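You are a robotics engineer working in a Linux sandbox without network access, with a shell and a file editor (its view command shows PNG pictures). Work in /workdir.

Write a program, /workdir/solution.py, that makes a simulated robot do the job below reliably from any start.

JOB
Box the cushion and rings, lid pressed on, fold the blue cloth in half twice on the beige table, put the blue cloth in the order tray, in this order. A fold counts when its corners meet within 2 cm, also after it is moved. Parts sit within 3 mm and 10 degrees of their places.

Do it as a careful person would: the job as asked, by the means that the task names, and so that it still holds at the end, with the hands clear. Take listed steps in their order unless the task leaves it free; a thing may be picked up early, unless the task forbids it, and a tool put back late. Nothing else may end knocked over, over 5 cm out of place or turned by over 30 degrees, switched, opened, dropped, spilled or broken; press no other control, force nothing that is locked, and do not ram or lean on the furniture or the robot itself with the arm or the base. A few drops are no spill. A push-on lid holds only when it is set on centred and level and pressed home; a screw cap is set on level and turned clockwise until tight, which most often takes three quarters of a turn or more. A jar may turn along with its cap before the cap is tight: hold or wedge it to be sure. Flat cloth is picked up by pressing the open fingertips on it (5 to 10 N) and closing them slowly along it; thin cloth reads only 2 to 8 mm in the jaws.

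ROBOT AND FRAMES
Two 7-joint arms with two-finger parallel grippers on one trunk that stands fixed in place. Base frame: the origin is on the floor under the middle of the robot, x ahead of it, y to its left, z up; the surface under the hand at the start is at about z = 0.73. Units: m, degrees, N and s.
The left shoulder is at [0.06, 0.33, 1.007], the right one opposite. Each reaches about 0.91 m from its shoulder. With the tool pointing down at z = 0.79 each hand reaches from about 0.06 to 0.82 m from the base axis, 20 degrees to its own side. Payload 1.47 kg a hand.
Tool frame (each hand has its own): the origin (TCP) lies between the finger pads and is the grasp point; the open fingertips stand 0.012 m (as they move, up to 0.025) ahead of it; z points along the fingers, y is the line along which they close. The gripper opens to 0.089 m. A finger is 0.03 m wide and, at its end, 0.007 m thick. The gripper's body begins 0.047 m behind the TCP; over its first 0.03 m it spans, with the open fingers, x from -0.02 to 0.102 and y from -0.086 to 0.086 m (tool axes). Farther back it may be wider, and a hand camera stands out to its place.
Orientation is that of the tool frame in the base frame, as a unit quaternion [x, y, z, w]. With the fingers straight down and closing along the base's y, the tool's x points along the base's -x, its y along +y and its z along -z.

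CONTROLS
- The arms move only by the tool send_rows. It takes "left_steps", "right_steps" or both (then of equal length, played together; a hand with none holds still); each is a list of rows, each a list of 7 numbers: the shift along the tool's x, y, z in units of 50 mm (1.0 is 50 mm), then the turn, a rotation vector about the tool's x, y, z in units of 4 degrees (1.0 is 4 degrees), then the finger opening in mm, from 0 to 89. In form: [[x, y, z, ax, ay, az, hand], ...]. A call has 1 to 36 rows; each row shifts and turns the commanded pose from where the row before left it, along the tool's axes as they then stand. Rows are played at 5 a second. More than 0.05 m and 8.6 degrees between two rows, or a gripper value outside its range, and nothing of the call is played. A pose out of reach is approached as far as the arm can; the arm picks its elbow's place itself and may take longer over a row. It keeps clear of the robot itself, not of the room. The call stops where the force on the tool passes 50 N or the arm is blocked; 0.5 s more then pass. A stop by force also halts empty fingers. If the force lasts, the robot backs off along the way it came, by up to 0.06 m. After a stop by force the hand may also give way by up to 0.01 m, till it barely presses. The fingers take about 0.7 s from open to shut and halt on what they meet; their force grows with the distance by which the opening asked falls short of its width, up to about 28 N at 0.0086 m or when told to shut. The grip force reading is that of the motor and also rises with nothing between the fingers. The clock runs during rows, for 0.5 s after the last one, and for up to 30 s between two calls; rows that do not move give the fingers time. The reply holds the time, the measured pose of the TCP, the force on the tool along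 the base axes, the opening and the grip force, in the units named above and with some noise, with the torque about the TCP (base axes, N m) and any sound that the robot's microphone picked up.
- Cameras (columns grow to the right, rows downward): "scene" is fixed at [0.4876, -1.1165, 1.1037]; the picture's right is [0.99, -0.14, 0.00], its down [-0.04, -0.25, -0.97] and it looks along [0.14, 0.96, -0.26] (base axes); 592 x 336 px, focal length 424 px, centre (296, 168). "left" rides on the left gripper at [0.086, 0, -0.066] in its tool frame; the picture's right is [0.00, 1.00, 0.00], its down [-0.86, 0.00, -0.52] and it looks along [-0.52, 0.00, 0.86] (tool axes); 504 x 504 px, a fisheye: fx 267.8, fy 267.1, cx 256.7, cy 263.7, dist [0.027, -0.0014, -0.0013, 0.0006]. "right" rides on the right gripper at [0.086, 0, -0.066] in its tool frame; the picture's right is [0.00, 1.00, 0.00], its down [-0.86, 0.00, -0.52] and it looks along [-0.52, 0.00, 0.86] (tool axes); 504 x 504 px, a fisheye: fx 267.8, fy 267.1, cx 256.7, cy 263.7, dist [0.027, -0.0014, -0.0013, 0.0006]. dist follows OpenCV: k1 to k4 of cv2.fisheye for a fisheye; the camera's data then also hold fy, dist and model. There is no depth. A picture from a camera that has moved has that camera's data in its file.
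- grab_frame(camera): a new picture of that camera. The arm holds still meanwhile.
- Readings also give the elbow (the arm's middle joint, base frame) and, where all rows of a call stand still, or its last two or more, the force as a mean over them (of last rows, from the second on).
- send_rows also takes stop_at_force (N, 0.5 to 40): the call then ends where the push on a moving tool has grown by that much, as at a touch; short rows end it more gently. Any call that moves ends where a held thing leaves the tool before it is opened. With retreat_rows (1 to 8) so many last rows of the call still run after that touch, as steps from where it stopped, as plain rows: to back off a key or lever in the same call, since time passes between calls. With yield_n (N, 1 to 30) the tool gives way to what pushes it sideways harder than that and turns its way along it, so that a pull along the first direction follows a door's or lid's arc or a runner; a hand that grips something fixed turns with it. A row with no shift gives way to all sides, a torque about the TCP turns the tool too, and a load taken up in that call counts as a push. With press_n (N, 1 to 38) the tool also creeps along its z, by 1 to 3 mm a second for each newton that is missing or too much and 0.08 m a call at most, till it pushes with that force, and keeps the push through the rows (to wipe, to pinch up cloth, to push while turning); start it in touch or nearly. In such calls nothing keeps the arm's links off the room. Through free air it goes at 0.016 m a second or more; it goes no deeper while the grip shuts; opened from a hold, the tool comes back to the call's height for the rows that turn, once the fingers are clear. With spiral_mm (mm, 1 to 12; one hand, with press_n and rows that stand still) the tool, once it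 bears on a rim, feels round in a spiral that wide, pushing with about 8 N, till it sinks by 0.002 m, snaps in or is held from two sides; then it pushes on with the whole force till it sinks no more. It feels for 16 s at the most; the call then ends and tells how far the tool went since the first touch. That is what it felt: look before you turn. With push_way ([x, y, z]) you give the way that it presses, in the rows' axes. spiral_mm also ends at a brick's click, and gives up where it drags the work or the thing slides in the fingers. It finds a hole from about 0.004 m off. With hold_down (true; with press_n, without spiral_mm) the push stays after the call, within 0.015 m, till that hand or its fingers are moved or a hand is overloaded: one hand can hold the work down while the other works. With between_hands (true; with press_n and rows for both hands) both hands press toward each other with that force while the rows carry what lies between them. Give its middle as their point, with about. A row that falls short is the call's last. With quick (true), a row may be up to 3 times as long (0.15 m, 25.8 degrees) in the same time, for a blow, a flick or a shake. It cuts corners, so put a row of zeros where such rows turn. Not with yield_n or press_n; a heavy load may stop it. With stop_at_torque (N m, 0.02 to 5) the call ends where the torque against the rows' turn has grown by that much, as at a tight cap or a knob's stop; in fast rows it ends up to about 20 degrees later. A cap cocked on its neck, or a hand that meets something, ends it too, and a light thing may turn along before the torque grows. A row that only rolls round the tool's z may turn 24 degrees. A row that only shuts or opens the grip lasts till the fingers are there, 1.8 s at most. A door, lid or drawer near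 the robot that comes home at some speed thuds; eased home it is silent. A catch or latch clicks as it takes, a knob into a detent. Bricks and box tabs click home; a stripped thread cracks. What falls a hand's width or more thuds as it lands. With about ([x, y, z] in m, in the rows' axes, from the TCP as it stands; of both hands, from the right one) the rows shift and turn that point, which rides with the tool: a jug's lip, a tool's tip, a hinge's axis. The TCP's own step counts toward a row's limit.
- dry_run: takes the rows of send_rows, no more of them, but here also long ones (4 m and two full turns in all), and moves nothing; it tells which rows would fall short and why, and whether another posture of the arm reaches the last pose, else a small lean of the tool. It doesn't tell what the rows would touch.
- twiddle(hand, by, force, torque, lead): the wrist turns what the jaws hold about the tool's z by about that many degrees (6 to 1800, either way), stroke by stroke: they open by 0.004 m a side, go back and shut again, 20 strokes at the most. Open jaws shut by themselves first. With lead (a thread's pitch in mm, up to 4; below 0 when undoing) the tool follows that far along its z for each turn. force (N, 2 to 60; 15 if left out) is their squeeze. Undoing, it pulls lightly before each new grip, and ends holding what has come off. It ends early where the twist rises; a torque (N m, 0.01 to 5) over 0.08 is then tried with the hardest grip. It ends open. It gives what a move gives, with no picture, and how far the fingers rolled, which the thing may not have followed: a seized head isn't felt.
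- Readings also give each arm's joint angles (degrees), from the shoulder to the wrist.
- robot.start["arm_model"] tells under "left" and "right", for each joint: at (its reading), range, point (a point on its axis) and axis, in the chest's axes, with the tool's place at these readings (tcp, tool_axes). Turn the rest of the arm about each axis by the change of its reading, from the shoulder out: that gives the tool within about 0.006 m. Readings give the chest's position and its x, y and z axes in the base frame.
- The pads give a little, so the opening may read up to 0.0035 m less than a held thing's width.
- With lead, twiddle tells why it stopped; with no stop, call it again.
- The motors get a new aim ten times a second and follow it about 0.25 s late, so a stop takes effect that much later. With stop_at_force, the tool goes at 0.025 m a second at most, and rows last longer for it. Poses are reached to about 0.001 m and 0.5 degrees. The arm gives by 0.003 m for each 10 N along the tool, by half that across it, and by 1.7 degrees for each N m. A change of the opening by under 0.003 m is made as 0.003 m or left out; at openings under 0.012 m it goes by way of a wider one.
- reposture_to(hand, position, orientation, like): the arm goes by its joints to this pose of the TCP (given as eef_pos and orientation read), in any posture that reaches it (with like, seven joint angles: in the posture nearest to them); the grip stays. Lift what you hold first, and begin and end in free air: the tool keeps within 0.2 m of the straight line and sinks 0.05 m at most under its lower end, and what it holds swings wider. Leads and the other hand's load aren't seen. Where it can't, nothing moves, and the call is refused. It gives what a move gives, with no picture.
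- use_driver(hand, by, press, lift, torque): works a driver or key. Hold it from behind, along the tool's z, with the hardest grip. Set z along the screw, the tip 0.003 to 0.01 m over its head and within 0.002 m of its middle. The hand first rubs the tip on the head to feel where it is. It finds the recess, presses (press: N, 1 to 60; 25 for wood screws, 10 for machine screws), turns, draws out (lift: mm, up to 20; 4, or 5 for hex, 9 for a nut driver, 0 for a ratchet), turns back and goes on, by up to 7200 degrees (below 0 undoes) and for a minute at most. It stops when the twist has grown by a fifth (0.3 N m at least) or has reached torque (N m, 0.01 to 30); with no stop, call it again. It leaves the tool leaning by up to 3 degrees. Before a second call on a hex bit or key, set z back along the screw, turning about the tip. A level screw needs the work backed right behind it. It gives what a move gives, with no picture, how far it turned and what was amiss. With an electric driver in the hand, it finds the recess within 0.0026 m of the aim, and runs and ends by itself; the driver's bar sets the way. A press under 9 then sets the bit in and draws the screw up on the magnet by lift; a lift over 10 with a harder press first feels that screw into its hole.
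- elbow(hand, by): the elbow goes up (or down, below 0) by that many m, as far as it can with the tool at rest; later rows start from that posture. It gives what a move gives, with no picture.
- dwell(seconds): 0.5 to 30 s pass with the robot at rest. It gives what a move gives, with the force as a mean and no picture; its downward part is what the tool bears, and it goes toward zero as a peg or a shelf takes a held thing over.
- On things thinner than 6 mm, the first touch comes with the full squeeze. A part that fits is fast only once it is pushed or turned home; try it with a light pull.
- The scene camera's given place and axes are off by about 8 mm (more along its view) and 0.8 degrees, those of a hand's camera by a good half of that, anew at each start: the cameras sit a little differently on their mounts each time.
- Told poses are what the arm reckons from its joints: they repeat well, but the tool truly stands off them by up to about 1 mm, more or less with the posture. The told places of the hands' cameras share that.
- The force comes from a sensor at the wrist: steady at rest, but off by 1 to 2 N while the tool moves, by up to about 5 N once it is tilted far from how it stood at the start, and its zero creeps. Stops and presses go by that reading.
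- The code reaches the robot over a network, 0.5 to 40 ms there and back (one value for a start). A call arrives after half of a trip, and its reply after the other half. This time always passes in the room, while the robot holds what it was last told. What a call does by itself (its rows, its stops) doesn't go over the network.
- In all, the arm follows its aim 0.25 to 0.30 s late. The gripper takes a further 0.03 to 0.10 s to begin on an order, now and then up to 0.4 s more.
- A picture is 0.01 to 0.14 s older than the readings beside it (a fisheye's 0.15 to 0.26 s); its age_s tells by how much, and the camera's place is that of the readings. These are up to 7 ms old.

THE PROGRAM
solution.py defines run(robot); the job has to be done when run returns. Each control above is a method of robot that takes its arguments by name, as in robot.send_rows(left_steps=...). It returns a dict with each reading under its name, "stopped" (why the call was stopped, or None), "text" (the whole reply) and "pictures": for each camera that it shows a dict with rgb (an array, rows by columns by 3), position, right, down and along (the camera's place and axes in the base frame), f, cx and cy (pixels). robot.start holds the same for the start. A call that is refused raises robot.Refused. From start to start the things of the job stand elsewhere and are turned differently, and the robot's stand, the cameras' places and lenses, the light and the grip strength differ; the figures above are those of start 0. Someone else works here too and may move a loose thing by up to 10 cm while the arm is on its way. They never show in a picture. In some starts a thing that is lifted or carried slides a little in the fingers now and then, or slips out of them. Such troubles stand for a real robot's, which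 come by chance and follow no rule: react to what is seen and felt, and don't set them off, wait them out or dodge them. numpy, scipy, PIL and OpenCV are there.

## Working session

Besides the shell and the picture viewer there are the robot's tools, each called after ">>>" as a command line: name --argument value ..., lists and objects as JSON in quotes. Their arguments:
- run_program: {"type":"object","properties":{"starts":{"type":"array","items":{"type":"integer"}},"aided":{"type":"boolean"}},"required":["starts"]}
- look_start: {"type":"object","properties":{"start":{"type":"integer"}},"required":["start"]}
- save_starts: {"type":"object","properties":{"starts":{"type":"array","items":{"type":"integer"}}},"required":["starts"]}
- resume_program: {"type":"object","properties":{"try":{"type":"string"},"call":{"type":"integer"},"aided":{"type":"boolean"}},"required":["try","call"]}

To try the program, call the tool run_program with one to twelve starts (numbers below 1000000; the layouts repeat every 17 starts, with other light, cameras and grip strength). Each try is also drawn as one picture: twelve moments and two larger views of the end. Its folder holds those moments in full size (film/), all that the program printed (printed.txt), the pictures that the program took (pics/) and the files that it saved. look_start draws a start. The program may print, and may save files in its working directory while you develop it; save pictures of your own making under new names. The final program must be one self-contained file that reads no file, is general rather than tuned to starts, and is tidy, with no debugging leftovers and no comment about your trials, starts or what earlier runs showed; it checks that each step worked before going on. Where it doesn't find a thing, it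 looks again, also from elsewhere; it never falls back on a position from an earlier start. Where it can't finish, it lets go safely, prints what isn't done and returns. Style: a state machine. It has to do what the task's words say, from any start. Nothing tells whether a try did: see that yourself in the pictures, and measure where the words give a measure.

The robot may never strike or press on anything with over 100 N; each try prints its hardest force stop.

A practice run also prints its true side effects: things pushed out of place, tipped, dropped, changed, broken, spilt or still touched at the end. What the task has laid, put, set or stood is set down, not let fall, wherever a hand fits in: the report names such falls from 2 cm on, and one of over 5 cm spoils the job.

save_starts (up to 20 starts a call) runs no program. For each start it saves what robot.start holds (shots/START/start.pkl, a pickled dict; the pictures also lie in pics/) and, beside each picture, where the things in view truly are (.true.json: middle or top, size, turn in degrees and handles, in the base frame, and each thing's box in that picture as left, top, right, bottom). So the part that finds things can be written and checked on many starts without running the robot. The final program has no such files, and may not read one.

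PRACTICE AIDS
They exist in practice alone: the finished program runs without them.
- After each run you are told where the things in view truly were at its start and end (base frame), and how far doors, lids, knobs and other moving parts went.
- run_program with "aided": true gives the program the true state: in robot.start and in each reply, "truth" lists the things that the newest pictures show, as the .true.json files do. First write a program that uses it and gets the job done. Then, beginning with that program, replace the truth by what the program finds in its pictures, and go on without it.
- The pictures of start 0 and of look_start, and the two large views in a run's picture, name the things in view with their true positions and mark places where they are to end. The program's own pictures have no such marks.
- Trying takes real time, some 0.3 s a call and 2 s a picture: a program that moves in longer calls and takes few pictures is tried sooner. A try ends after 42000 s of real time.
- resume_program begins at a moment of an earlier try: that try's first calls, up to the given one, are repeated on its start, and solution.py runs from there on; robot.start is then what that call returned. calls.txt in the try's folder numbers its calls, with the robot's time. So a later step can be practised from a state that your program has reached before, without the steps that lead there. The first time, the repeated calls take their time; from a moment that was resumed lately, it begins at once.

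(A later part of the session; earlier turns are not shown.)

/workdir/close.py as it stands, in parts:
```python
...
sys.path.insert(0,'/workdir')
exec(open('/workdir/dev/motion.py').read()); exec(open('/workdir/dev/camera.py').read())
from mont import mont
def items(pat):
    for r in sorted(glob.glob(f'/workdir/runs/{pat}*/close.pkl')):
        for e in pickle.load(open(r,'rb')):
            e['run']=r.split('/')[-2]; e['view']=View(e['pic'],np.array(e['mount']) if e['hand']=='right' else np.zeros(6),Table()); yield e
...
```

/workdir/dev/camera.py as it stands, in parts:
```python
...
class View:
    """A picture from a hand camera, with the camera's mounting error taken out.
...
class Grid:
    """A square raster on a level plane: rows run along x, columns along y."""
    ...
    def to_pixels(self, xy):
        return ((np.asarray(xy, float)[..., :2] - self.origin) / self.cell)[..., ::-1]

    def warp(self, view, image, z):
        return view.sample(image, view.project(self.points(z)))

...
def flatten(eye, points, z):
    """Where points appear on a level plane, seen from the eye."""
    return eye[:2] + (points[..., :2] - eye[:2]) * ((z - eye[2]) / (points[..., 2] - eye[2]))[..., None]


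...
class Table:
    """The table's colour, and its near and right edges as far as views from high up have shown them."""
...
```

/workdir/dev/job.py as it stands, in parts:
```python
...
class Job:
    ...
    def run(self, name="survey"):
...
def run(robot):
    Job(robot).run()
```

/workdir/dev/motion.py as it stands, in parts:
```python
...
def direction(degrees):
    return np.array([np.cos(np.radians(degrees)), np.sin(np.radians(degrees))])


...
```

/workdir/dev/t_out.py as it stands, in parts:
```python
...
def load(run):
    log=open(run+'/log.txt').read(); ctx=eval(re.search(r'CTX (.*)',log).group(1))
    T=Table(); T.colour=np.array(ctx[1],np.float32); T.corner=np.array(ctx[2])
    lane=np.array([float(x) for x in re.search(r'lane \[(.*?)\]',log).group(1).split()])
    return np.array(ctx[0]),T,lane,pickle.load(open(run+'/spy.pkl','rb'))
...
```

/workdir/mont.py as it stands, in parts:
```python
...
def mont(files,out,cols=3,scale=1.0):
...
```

```bash
cd /workdir && cat dev/spy.py dev/spyc.py dev/qlib.py dev/q8.py dev/full.py dev/mkctx.py dev/ctx.py; cat tops.py mont.py
```

```text
# ---- debugging (development only) ----
import sys, time, pickle, functools
T0=time.time(); SPY={'pics':[]}
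NAMES={'box':'ring box','lid':'ring box lid','cushion':'ring cushion','ring':'copper ring'}
def thing(r,name): return [t for t in (r.get('truth') or []) if t['name']==name]
def vs(rig,b):
    if b is None: return 'None'
    T=thing(getattr(rig,'frame',{}),NAMES[b.shape.name]); s=f'{b.shape.name} {b.p.round(4)} yaw {b.yaw:.1f} tilt {b.tilt:.1f} sup {b.support:.2f}'
    if T:
        t=min(T,key=lambda t:np.linalg.norm(t['centre']-b.p)); s+=f" err {((b.p-t['centre'])*1000).round(1)} {(b.yaw-t['yaw']+90)%180-90:.1f} truetilt {t['tilt']}"
    return s
def spy(cls,name,after):
    f=getattr(cls,name)
    @functools.wraps(f)
    def g(self,*a,**k):
        r=f(self,*a,**k); rig=getattr(self,'rig',self); m=after(self,rig,r,*a)
        if m: print(f"{rig.reading['time']:6.1f} {name}",m)
        return r
    setattr(cls,name,g)
def _send(s,rig,r,*a):
    R=rig.reading; x={k:v for k,v in R.items() if 'as much as was asked' not in str(v) and not k.startswith(('left_','right_','chest','left joints','right joints','stops so')) and k not in('time','stopped','text','pictures','truth')}
    st=R['stopped'] if R['stopped'] and 'as much as was asked' not in R['stopped'] else ''
    return f'{x} {st}' if x or st else None
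spy(Rig,'send',_send)
def _pic(s,rig,r,*a):
    SPY['pics'].append((rig.reading['time'],a[0],r,rig.frame.get('truth'),{k:v for k,v in rig.reading.items() if k not in('pictures','truth','text')}))
spy(Rig,'picture',_pic)
spy(Rig,'shut',lambda s,rig,r,h,*a:f"w {rig.width(h)} F {rig.reading[h+'_grasp_force']}")
spy(Boxing,'measure',lambda s,rig,r,*a:vs(rig,r))
spy(Boxing,'see_held',lambda s,rig,r,*a:vs(rig,r)+f" inhand {(rig.pose('right').R.T@(r.p-rig.pose('right').p)*1000).round(1)} was {(a[0].p*1000).round(1)}")
spy(Boxing,'find_box',lambda s,rig,r,*a:vs(rig,s.box))
spy(Boxing,'sink',lambda s,rig,r,*a:f"short {r*1000:.1f} off {((rig.pose('right').p-a[0].p)[:2]*1000).round(1)} stop {rig.stopped}")
spy(Boxing,'enter_by_corner',lambda s,rig,r,*a:f"stop {rig.stopped} F {rig.force('right')}")
spy(Boxing,'empty_pockets',lambda s,rig,r,*a:str(r))
spy(Boxing,'free_place',lambda s,rig,r,*a:str(r))
spy(Boxing,'calibrate',lambda s,rig,r,*a:f'{(s.cell.mounts["right"][:3]*1000).round(1)} {np.degrees(s.cell.mounts["right"][3:]).round(2)}')
TOP={'n':0,'im':None}; SH=[]; LAST={'state':'','ey':0,'order':None}
mm=lambda v:(np.asarray(v)*1000).round().astype(int).tolist()
def cloth_of(r):
    t=thing(r,'blue cloth'); return t[0] if t else None
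def truth(rig):
    if not rig.robot.start.get('truth'): return None
    fr=rig.robot.grab_frame(camera='scene'); TOP['scene']=fr['pictures']['scene']['rgb']; t=cloth_of(fr); return np.array(t['own_corners']) if t else None
def tpx(q): return (int((q[1]-TOP['c'][1])*1000+260),int((q[0]-TOP['c'][0])*1000+240))
def tsave(): cv2.imwrite(f"top{TOP['n']:02d}.png",TOP['im'])
def _obs(s,rig,o,*a):
    _,cam,pic=SPY['pics'][-1][:3]
    v=View(pic,s.cell.mounts[cam],s.cell.table)
    TOP['c']=c=s.lane+(0.16,0) if cam=='right' else s.cell.tray.middle; g=Grid(c,0.26,0.001)
    im=g.warp(v,v.rgb,0.732)[20:500,:,::-1].copy(); TOP['im']=im; TOP['n']+=1
    if not o.found: tsave(); return 'not found'
    t=cloth_of(rig.frame); m=f'top{TOP["n"]} cover {o.cover:.2f}'; Q=Quad(o)
    if t:
        C=np.array(t['own_corners'])
        for i,q in enumerate(C): cv2.circle(im,tpx(q),2,(0,0,255),-1); cv2.putText(im,str(i),(tpx(q)[0]+4,tpx(q)[1]),0,0.6,(0,255,255),2)
        if Q.flaw<0.03: m+=f" true {mm(np.linalg.norm(C-np.roll(C,1,0),axis=1))}"
    if Q.flaw<0.03: m+=f" quad {mm(Q.sides)} flaw {Q.flaw*1000:.0f}"
    cv2.putText(im,f"{TOP['n']} f{s.folds}",(5,20),0,0.8,(0,255,255),2); tsave()
    return m
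spy(Folding,'observe',_obs)
REC=[]
def rec(rig,tag,show=True):
    st=LAST['state']
    if st not in ('first_fold','second_fold','deliver'): return
    C=truth(rig)
    if C is None: return
    if tag=='before':
        LAST['C0']=C; o=np.argsort(C[:,0 if st=='first_fold' else 1])
        if st=='first_fold': LAST['pairs']=list(zip(sorted(o[:2],key=lambda i:C[i,1]),sorted(o[2:],key=lambda i:C[i,1])))
        elif st=='second_fold' or not LAST.get('order'):
            r=sorted(o[:2],key=lambda i:C[i,2]); LAST['order']=[r[0],r[1]]+sorted(o[2:],key=lambda i:(i-r[0])%2)
        if st!='first_fold': LAST['pairs']=[(LAST['order'][0],k) for k in LAST['order'][1:]]
    P=LAST['pairs']; m=' '.join(','.join(map(str,mm(C[b]-C[a]))) for a,b in P)
    if st!='deliver': m+=' slid '+' '.join(','.join(map(str,mm((C-LAST['C0'])[a,:2]))) for a in sorted({a for a,b in P}))
    if st!='first_fold' and (tag in('ironed','let_go') or st=='deliver'): m+=f" XY {mm(max(np.linalg.norm((a-b)[:2]) for a in C for b in C))} 3D {mm(max(np.linalg.norm(a-b) for a in C for b in C))}"
    REC.append(dict(t=rig.reading['time'],state=st,tag=tag,C=C,pairs=P,tips={h:rig.pose(h).p+0.025*rig.pose(h).R[:,2] for h in SHOULDER}))
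    if show: print(f"{rig.reading['time']:6.1f}   {st[:6]} {tag:8} {m}")
def _state(n):
    f=getattr(Folding,n)
    def g(self):
        LAST['state']=n; LAST['ey']=0
        try: return f(self)
        finally:
            LAST['state']=''
            if LAST['ey']>self.cell.tray.middle[1]+0.08: print(f"   elbow y up to {LAST['ey']:.3f}")
    setattr(Folding,n,g)
for _n in ('size_up','draw_out','open_out','turn_out','smooth','turn_over','first_fold','second_fold','deliver'):
    if hasattr(Folding,_n): _state(_n)
_snd=Rig.send
def snd(self,rows,**o):
    if LAST['state'].endswith('fold') and all(self.jaw[h]==0 and r[0][6]==13 for h,r in rows.items()): rec(self,'landed')
    r=_snd(self,rows,**o); LAST['ey']=max(LAST['ey'],self.reading['left_elbow'][1]); return r
Rig.send=snd
_pinch=Folding.pinch
def pinch(self,places,yaws,*a,**k):
    for h,xy in places.items():
        d=direction(yaws[h]+90)*0.02; cv2.line(TOP['im'],tpx(xy-d),tpx(xy+d),(0,255,0),2); cv2.putText(TOP['im'],h[0],tpx(xy+0.012),0,0.6,(0,255,0),2)
    tsave(); rec(self.rig,'before',LAST['state']=='deliver')
    try:
        _pinch(self,places,yaws,*a,**k); rec(self.rig,'pinched',LAST['state']!='first_fold')
    finally: print(f"{self.rig.reading['time']:6.1f} pinch",*[f"{h[0]} {self.rig.width(h)*1000:.1f}mm {self.rig.squeeze(h):.0f}N" for h in places])
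Folding.pinch=pinch
_iron=Folding.iron
def iron(self,*a,**k):
    if REC and REC[-1]['tag']=='landed': rec(self.rig,'opened',False)
    _iron(self,*a,**k); rec(self.rig,'ironed')
Folding.iron=iron
_lg=Folding.let_go
def lg(self,*a,**k):
    rec(self.rig,'laid'); _lg(self,*a,**k); rec(self.rig,'let_go')
Folding.let_go=lg
_cc=close_corner; CLOSE=[]
def close_corner(view,guess,outward,z):
    r=_cc(view,guess,outward,z); t,h,pic,T,_=SPY['pics'][-1]; c=cloth_of({'truth':T}); C=np.array(c['own_corners']) if c else None
    CLOSE.append(dict(t=t,hand=h,pic=pic,C=C,guess=guess,outward=outward,z=z,r=r,p=view.p,R=view.R,state=LAST['state']))
    if LAST.get('quiet'): return r
    if r is None: print(f'{t:6.1f} sight {h} none')
    elif C is not None: print(f'{t:6.1f} sight {h}',*[','.join(map(str,mm(r-q[:2]))) for q in C[np.argsort(C[:,2])] if np.linalg.norm(r-q[:2])<0.04])
    return r
_cal=Folding.calibrate
def cal(self,*a):
    LAST['quiet']=True
    try: _cal(self,*a); m=self.cell.mounts['left']; print('left mount',(m[:3]*1000).round(1),np.degrees(m[3:]).round(2))
    finally: LAST['quiet']=False
Folding.calibrate=cal
def _lane(s,rig,r,*a):
    cell=s.cell; t=[x for x in thing(rig.frame,'order tray')]; T=cell.tray
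    print('CTX',repr((cell.mounts['right'].tolist(),cell.table.colour.tolist(),cell.table.corner.tolist(),(cell.board.middle.tolist(),*(2*cell.board.half).tolist(),cell.board.yaw))))
    SPY['picsA']=SPY['pics']; SPY['pics']=SPY['pics'][-1:]
    return f"lane {s.lane.round(3)} tray {T.middle.round(3)} {T.half.round(3)} {T.yaw%90:.1f}"+(f" true {t[0].get('top',t[0].get('centre'))} {t[0]['yaw']%90}" if t else '')
spy(Folding,'find_lane',_lane)
_insp=Folding.inspect
def insp(self):
    try: return _insp(self)
    finally: print(f"{self.rig.reading['time']:6.1f} inspect",_obs(self,self.rig,self.outline),f"in tray {self.cell.tray.distance(self.outline.rim).max():.3f}" if self.outline.found else '')
Folding.inspect=insp
def finish():
    print('END',round(time.time()-T0)); pickle.dump(SPY['pics'],open('spy.pkl','wb')); pickle.dump(REC,open('rec.pkl','wb')); pickle.dump(CLOSE,open('close.pkl','wb')); pickle.dump(SPY.get('picsA',[]),open('spya.pkl','wb')); sys.stdout=sys.__stdout__
def scene(F): truth(F.rig); SH.append(cv2.resize(TOP['scene'][60:210,190:362,::-1],(390,340)))
def cam(F,h=None):
    if h: F.rig.picture(h)
    SH.append(cv2.resize(SPY['pics'][-1][2]['rgb'][110:420,80:435,::-1],(390,340)))
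def top(F,half=0.195):
    _,h,pic=SPY['pics'][-1][:3]; v=View(pic,F.cell.mounts[h],F.cell.table); g=Grid(F.outline.centre,half,half/195); SH.append(g.warp(v,v.rgb,0.733)[365:25:-1,::-1,::-1].copy()[:340,:390])
def label(t): cv2.putText(SH[-1],str(t),(5,22),0,0.7,(0,255,255),2)
def sheet():
    while len(SH)%4 or not SH: SH.append(np.zeros((340,390,3),np.uint8))
    cv2.imwrite('sheet.png',np.vstack([np.hstack(SH[i:i+4]) for i in range(0,len(SH),4)]))
spy(Folding,'stroke',lambda s,rig,r,j,d,f:f"{f}N -> "+' '.join(f'{rig.force(h)[2]:.1f}' for h in d) if abs(j[0]-j[-1])>50 else None)
def run(robot):
    job=restore(robot); F=job.folding; rig=F.rig
    try:
        F.outline=F.observe(); F.turn_over(); F.outline=F.observe(); top(F); F.smooth()
        F.outline=F.observe(); top(F); F.first_fold()
        F.outline=F.observe(); top(F); F.second_fold()
        F.outline=F.observe(); top(F,0.12)
        if F.deliver()=='size up': F.outline=F.observe(); F.deliver()
        cam(F,'left')
        try: F.inspect()
        finally: top(F,0.15)
    except Trouble as e: print('TROUBLE',e)
    finally: sheet(); finish()
def cycles(job):
    F=job.folding; su=job.states['size up'].step; ins=job.states['inspect'].step
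    def size_up():
        n=su(); tag={'first fold':'flat','second fold':'strip','deliver':'square'}.get(n)
        if tag: closeups(F,'right',tag)
        return n
    def inspect():
        try: ins()
        except Trouble as e: print('  trouble:',e)
        if F.outline.found: closeups(F,'left','tray')
        F.folds=0; F.avoid=F.cell.tray.middle+(-0.1,0.1); return 'size up'
    job.states['size up'].step=size_up; job.states['inspect'].step=inspect
    for st in job.states.values(): st.tries*=3
def run(robot):
    sys.stdout=open('log.txt','w',1)
    job=Job(robot); cycles(job); capped(job,75)
    Folding.STROKE=bool(int(abs(robot.start['pictures']['scene']['position'][0])*10000)%2); print('STROKE',Folding.STROKE)
    try: job.run()
    finally: finish()
import glob,re,json,numpy as np
D={}
for r in sorted(glob.glob('/workdir/runs/*/log.txt')):
    log=open(r).read(); m=re.search(r'CTX (.*)',log); l=re.search(r'lane \[(.*?)\] tray \[(.*?)\] \[(.*?)\] (\S+)',log)
    j=glob.glob(r[:-7]+'pics/000_scene.json')
    if m and l and j:
        f=lambda s:[float(x) for x in s.split()]
        D[tuple(np.round(json.load(open(j[0]))['position'],3).tolist())]=(eval(m.group(1)),f(l.group(1)),f(l.group(2)),f(l.group(3)),float(l.group(4)))
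open('/workdir/dev/ctx.py','w').write('CTX='+repr(D)+'''
def restore(robot):
    sys.stdout=open('log.txt','w',1)
    job=Job(robot); cell,F=job.cell,job.folding
    p=np.array(robot.grab_frame(camera='scene')['pictures']['scene']['position'])
    c,lane,tm,th,ty=CTX[min(CTX,key=lambda k:np.linalg.norm(p-k))]
    cell.mounts['right']=np.array(c[0]); cell.table.colour=np.array(c[1],np.float32); cell.table.corner=np.array(c[2]); cell.board=Patch(*c[3])
    cell.tray=Patch(tm,2*th[0],2*th[1],ty); F.lane=np.array([max(c[2][0]+0.08,0.33),lane[1]])
    print('CTX',repr(c)); print(f'lane {F.lane} tray {np.array(tm)} {np.array(th)} {ty}')
    return job
''')
print(len(D))
CTX={(0.488, -1.116, 1.104): (([0.0024312953686971162, -0.0046004158181346495, 0.001715812775403213, 0.005637327950029776, 0.007902233785452295, -0.0017639231340280477], [168.0, 152.0, 131.0], [0.18849999999999997, -0.5093336830934735], ([0.359499990940094, -0.2902500033378601], 0.24150002002716064, 0.20100000500679016, 90.0)), [0.33, 0.022], [0.432, 0.356], [0.119, 0.119], 77.4), (0.74, -1.036, 1.139): (([-0.0032414327965872565, 0.0008735688425345533, 0.00034014261237407044, 0.009015505230160526, 0.0005259092003877594, 0.0036824948864771032], [171.0, 157.0, 133.0], [0.19229999999999997, -0.46199999999999997], ([0.3577345907688141, -0.2562199831008911], 0.2395496368408203, 0.19805516302585602, -86.95523071289062)), [0.33, 0.081], [0.423, 0.445], [0.122, 0.12], 16.4), (0.12, -0.812, 1.25): (([0.0013465300300514722, 0.001350970602886496, -0.0035599309241945705, -0.0029416225102240684, 0.011305288516636317, 0.0015339412789116607], [220.0, 192.0, 158.0], [0.29980000000000007, -0.3541999999999999], ([0.5043401718139648, -0.14770974218845367], 0.2417096346616745, 0.2080952376127243, -86.51068115234375)), [0.3, 0.174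], [0.478, 0.53], [0.121, 0.12], 64.0), (0.108, -1.306, 1.237): (([7.354709905381136e-05, -0.0021001120697339026, -2.4905389020488497e-05, 0.0038088099521540776, 0.0013114563487534208, 8.37836030082475e-05], [195.0, 172.0, 141.0], [0.24170000000000005, -0.41209999999999997], ([0.4119500517845154, -0.1984500139951706], 0.2384999841451645, 0.19950002431869507, 90.0)), [0.33, 0.133], [0.44, 0.496], [0.121, 0.12], 73.6), (0.775, -0.974, 1.221): (([0.003547574484907508, 0.001673116557390334, 0.0045416003362059275, -0.002740636736051395, -0.0055135246841019414, -0.006452690431274119], [213.0, 191.0, 160.0], [0.24870000000000006, -0.4133], ([0.38458770513534546, -0.21273289620876312], 0.2378961443901062, 0.20272207260131836, -83.99099731445312)), [0.33, 0.133], [0.432, 0.496], [0.119, 0.119], 75.5), (0.141, -0.974, 1.089): (([-0.0009102303799188387, 0.004930951921000544, 0.008764093942159296, -0.0012919321102078847, 0.010109352273244911, 0.005444268093041499], [190.0, 175.0, 139.0], [0.203, -0.4072], ([0.3692437708377838, -0.19431808590888977], 0.2439255565404892, 0.19985496997833252, 86.9872055053711)), [0.33, 0.147], [0.386, 0.491], [0.121, 0.121], 85.4), (0.253, -0.994, 1.313): (([-0.001850410132916954, 0.0006850867763131239, -0.013178379352956479, -0.004488600120613234, 0.008545295562546502, 0.0034525476519751863], [160.0, 156.0, 136.0], [0.24854226909268476, -0.4616020701588631], ([0.41638100147247314, -0.21407300233840942], 0.23132334649562836, 0.19574172794818878, -87.54595947265625)), [0.33, 0.064], [0.436, 0.381], [0.12, 0.118], 81.3), (-0.046, -1.015, 1.175): (([0.0025687935475887645, -0.0023874841618650167, -0.0058928118461959115, -0.006673611113985775, 0.008385537876065823, 0.004528699436666739], [208.0, 184.0, 156.0], [0.19660000000000005, -0.5512], ([0.36215728521347046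, -0.32929542660713196], 0.2333243489265442, 0.19279144704341888, 86.37850189208984)), [0.33, -0.079], [0.42, 0.262], [0.121, 0.119], 63.9), (0.473, -0.997, 1.224): (([-0.00029766006642936455, 0.003318019558499683, 0.00032716273479472516, -0.006681681663502404, 0.009454171675500745, -0.004968568442640699], [131.0, 116.0, 93.0], [0.20700000000000002, -0.4072], ([0.38648998737335205, -0.15352001786231995], 0.24160818755626678, 0.20110803842544556, -74.93150329589844)), [0.207, 0.131], [0.381, 0.445], [0.116, 0.115], 80.0), (0.672, -1.011, 1.158): (([-0.0009281993794122641, 0.00038868003041777537, -0.005273734896783048, 0.00046521296339198246, -0.00401792579621436, -0.004440745949018747], [214.0, 189.0, 163.0], [0.2976000000000001, -0.4120999999999999], ([0.49005207419395447, -0.18755264580249786], 0.23331673443317413, 0.19785283505916595, 83.21100616455078)), [0.298, 0.142], [0.535, 0.474], [0.121, 0.12], 4.2), (0.205, -0.963, 1.389): (([0.0010642239795322862, -0.002099849855681097, -0.001277962740463818, -0.0019402310835764792, 0.0004914880005976135, -0.0010155795613527388], [163.0, 154.0, 134.0], [0.24650000000000002, -0.4598], ([0.3785499930381775, -0.24234996736049652], 0.23630191385746002, 0.1971866488456726, -85.60128784179688)), [0.247, 0.069], [0.448, 0.417], [0.118, 0.118], 58.4), (0.191, -0.933, 1.212): (([0.0010601047990418569, -0.002575614680634721, 0.00562195609667251, 0.0016455337157043257, 0.012596070394641135, -0.005651635415733434], [205.0, 181.0, 153.0], [0.29430000000000006, -0.4088], ([0.5106576681137085, -0.14567530155181885], 0.24609389901161194, 0.22200170159339905, -86.5317611694336)), [0.294, 0.111], [0.532, 0.446], [0.118, 0.118], 67.4), (0.601, -1.064, 1.296): (([0.0006379720249270948, 0.004791537552232196, -0.0018124238969995086, 0.001599009352535194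, 0.006073351002919007, -0.0014017647519943138], [195.0, 166.0, 134.0], [0.20229999999999998, -0.5061], ([0.38995835185050964, -0.2801758348941803], 0.23661218583583832, 0.19147253036499023, 81.41637420654297)), [0.33, 0.062], [0.364, 0.396], [0.119, 0.118], 86.8), (0.595, -0.926, 1.273): (([-0.002421164952441806, 0.0032534523139513064, 0.0035457046330474216, 0.00678123222392349, 0.006537230972559508, 0.002444627605337927], [153.0, 135.0, 110.0], [0.19460000000000005, -0.3604], ([0.3596000075340271, -0.16254998743534088], 0.2355000078678131, 0.1980000138282776, 90.0)), [0.33, 0.167], [0.421, 0.538], [0.122, 0.121], 67.8), (0.124, -1.282, 1.309): (([-0.0028621153059438837, 0.0032443274260938477, -0.006550502559322464, 0.0038709369629398908, 0.008769010808132638, 0.004973917501983995], [184.0, 168.0, 147.0], [0.24949999999999997, -0.4071], ([0.41749995946884155, -0.1993499994277954], 0.23549997806549072, 0.1979999840259552, -90.0)), [0.33, 0.119], [0.431, 0.457], [0.12, 0.119], 80.0), (0.041, -0.932, 1.09): (([0.005250733591821914, -0.0028760737686540174, 0.002097506119085227, -0.006341096223744886, -0.0018006990025262737, -0.0026042607556364967], [197.0, 169.0, 137.0], [0.24640000000000004, -0.409], ([0.41725000739097595, -0.1947999745607376], 0.2369999885559082, 0.19950002431869507, 90.0)), [0.33, 0.151], [0.432, 0.497], [0.119, 0.118], 0.0), (0.756, -1.008, 1.184): (([-0.0005789884952133142, -0.0018042489919438492, 0.00903799346112611, 0.007788675090968167, 0.002073878720183181, -0.005272105018252322], [168.0, 153.0, 132.0], [0.238, -0.4191], ([0.4055764675140381, -0.17559416592121124], 0.24205410480499268, 0.2029389590024948, -85.60130310058594)), [0.33, 0.164], [0.442, 0.504], [0.121, 0.118], 4.1)}
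def restore(robot):
    sys.stdout=open('log.txt','w',1)
    job=Job(robot); cell,F=job.cell,job.folding
    p=np.array(robot.grab_frame(camera='scene')['pictures']['scene']['position'])
    c,lane,tm,th,ty=CTX[min(CTX,key=lambda k:np.linalg.norm(p-k))]
    cell.mounts['right']=np.array(c[0]); cell.table.colour=np.array(c[1],np.float32); cell.table.corner=np.array(c[2]); cell.board=Patch(*c[3])
    cell.tray=Patch(tm,2*th[0],2*th[1],ty); F.lane=np.array([max(c[2][0]+0.08,0.33),lane[1]])
    print('CTX',repr(c)); print(f'lane {F.lane} tray {np.array(tm)} {np.array(th)} {ty}')
    return job
import sys,glob,cv2,numpy as np
from mont import mont
runs=sorted(glob.glob(f'runs/{sys.argv[1]}*')); sc=float(sys.argv[2]) if len(sys.argv)>2 else 0.65
L=[sorted(glob.glob(r+'/top*.png')) for r in runs]; n=max(map(len,L)); F=[]
for r,l in zip(runs,L):
    l=[cv2.imread(f) for f in l]
    if l: cv2.putText(l[0],r.split('_')[-1],(5,45),0,0.8,(0,255,0),2)
    F+=l+[np.zeros((10,10,3),np.uint8)]*(n-len(l))
mont(F,'v/a.png',n,sc)
import cv2, numpy as np, sys
def mont(files,out,cols=3,scale=1.0):
    ims=[cv2.imread(f) if isinstance(f,str) else f for f in files]
    h=max(i.shape[0] for i in ims); w=max(i.shape[1] for i in ims)
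    rows=(len(ims)+cols-1)//cols
    M=np.zeros((rows*h,cols*w,3),np.uint8)
    for k,i in enumerate(ims):
        M[(k//cols)*h:(k//cols)*h+i.shape[0],(k%cols)*w:(k%cols)*w+i.shape[1]]=i
    if scale!=1: M=cv2.resize(M,None,fx=scale,fy=scale,interpolation=cv2.INTER_AREA if scale<1 else cv2.INTER_CUBIC)
    cv2.imwrite(out,M)
if __name__=='__main__':
    mont(sys.argv[4:],sys.argv[1],int(sys.argv[2]),float(sys.argv[3]))
```

```bash
cd /workdir && cat runs/050_start3/log.txt | grep -v CTX; cat runs/049_start3/log.txt | grep -v CTX; ls runs/050_start3
```

```text
lane [0.33  0.131] tray [0.381 0.445] [0.116 0.115] 80.0
 317.2 observe top1 cover 1.05 true [307, 305, 306, 304] quad [297, 304, 313, 309] flaw 7
 333.3 pinch l 1.9mm 24N r 1.9mm 25N
 355.9 stroke 5N -> 3.2 3.0
 362.7 observe top2 cover 1.07 true [311, 304, 307, 304] quad [309, 305, 311, 311] flaw 7
 379.2 stroke 5N -> 5.9 4.9
 396.8 stroke 5N -> 5.1 2.3
 402.4 observe top3 cover 1.09 true [314, 316, 307, 307] quad [315, 306, 311, 318] flaw 5
left mount [ 0.7 -2.8 -1.5] [ 0.31 -0.29 -0.17]
 417.2 sight left 1,0
 417.2 sight right 1,1
 431.0 pinch l 1.9mm 25N r 1.9mm 25N
 435.0 sight left 3,1
 435.0 sight right -3,3
 437.6   first_ landed   44,8,5 37,2,13 slid 12,-3 6,-4
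 451.8 stroke 5N -> 3.6 3.1
 452.9   first_ ironed   -9,17,8 -1,4,9 slid 5,1 -2,-5
 464.3 stroke 5N -> 4.3 5.3
 465.5   first_ ironed   -12,9,6 -5,-8,9 slid -15,-15 -12,-18
 469.6 observe top4 cover 0.52 true [16, 313, 13, 296] quad [156, 307, 146, 312] flaw 10
 476.5 sight left -4,-1 1,7
 476.5 sight right -5,0 7,-9
 496.2   second pinched  -11,10,6 16,298,22 8,307,4 slid 0,2
 496.2 pinch l 2.4mm 25N
 502.3   second landed   -12,9,5 17,59,37 -38,196,0 slid 0,2
 512.5 stroke 5N -> 2.1
 513.6   second ironed   -13,7,3 4,-14,24 -41,192,1 slid 4,-5 XY 211 3D 212
 522.0 stroke 5N -> 4.5
 523.2   second ironed   -12,5,5 -6,-18,14 -34,198,1 slid -3,-8 XY 218 3D 218
 527.5 observe top5 cover 0.36 true [14, 201, 218, 25] quad [150, 142, 197, 270] flaw 22
 535.1 sight right none
TROUBLE a corner of the cloth does not show clearly
END 513
lane [0.33  0.131] tray [0.381 0.445] [0.116 0.115] 80.0
 317.2 observe top1 cover 1.05 true [307, 305, 306, 304] quad [297, 304, 313, 309] flaw 7
 330.9 observe top2 cover 1.02 true [298, 314, 303, 293] quad [293, 313, 310, 289] flaw 13
left mount [-1.6 -3.9 -1. ] [0.17 0.2  0.14]
 345.7 sight left -2,-2
 345.7 sight right -2,2
 357.5 pinch l 2.4mm 25N r 1.9mm 25N
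 361.3 sight left 2,-1
 361.3 sight right -5,0
 363.7   first_ landed   32,2,7 56,-7,3 slid -3,6 0,-2
 374.7   first_ ironed   6,-6,2 -6,-13,-7 slid -18,6 -4,-3
 380.0 observe top3 cover 0.55 true [9, 298, 16, 303] quad [155, 319, 159, 309] flaw 14
 386.0 sight left -2,11 -8,-2
 386.0 sight right 0,-4 -6,2
 405.8   second pinched  6,-6,3 -10,290,4 -12,305,5 slid 0,0
 405.8 pinch l 2.7mm 25N
 409.4 sight left 8,7 2,13
 411.6   second landed   7,-6,4 7,60,18 29,99,14 slid 1,0
 422.8   second ironed   8,-6,5 18,-10,15 32,20,31 slid 2,-5 XY 38 3D 49
 431.8   second ironed   7,-6,3 16,-13,7 20,-6,7 slid 3,-7 XY 21 3D 22
 435.7 observe top4 cover 0.29 true [10, 12, 8, 22] quad [163, 158, 161, 159] flaw 10
 440.0 sight right 3,-13 -4,-7 -13,0 -17,-7
 444.9   delive before   7,-6,3 16,-13,7 20,-6,7 XY 21 3D 22
 461.5   delive pinched  7,-7,4 14,-12,1 13,-4,19 XY 18 3D 23
 461.5 pinch l 2.4mm 25N
 470.2   delive laid     7,-14,-2 -7,-19,-4 -88,268,16 XY 298 3D 299
 477.4   delive let_go   6,-15,-3 -8,-19,-4 -80,266,1 XY 294 3D 294
 479.8 inspect top5 cover 0.39 true [16, 15, 294, 278] quad [181, 157, 198, 276] flaw 15 in tray 0.090
TROUBLE the cloth does not lie folded in the tray
END 367
calls.txt
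close.pkl
film
film.png
log.txt
pics
printed.txt
rec.pkl
sheet.png
solution.py
spy.pkl
spya.pkl
top01.png
top02.png
top03.png
top04.png
top05.png
```

View /workdir/runs/049_start3/sheet.png

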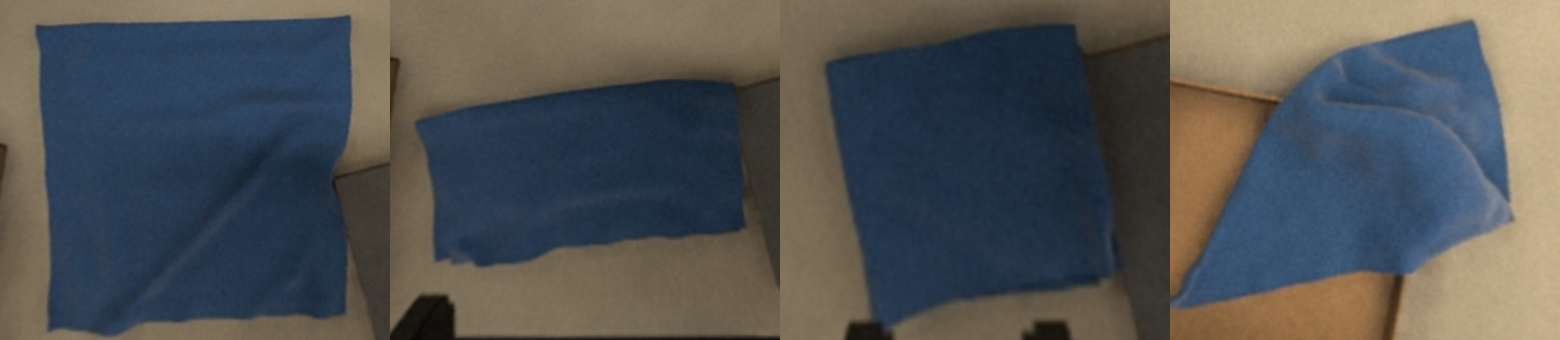

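```bash
cd /workdir && cat > cl.py <<'E'
# usage: cl.py out.png state run... : top-down warps of close-up sightings, contrast stretched
import sys,pickle,glob,numpy as np,cv2
exec(open('dev/motion.py').read()); exec(open('dev/camera.py').read())
from mont import mont
F=[]
for r in sys.argv[3:]:
  for d in sorted(glob.glob(f'runs/{r}*')):
    try: L=pickle.load(open(d+'/close.pkl','rb'))
    except Exception: continue
    for c in L:
        if c['state'] not in sys.argv[2].split(','): continue
        v=View(c['pic'],np.zeros(6),Table()); v.p,v.R=c['p'],c['R']
        g=Grid(c['guess']-0.015*direction(c['outward']),0.048,0.00025); im=g.warp(v,v.rgb,c['z']).astype(np.float32)
        b=g.warp(v,v.blue,c['z'])>0.25; m=np.median(im[b],0) if b.any() else 100
        im=np.clip((im/m.mean()-0.3)*170,0,255).astype(np.uint8)[...,::-1].copy()
        if c['C'] is not None:
            for k,q in enumerate(c['C'][np.argsort(c['C'][:,2])]):
                p=g.to_pixels(flatten(v.p,q,c['z'])).astype(int)
                if (abs(p)<2000).all(): cv2.circle(im,tuple(map(int,p)),2,(0,0,255),-1)
        im=im[::-1,::-1].copy(); cv2.putText(im,f"{d[5:]} {c['hand'][0]} {c['t']:.0f}",(4,16),0,0.5,(0,0,255),1); F.append(im)
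mont(F,sys.argv[1],min(len(F),4),1.0)
E
python3 cl.py v/a.png second_fold,deliver 049 050
```

```text
(no output)
```

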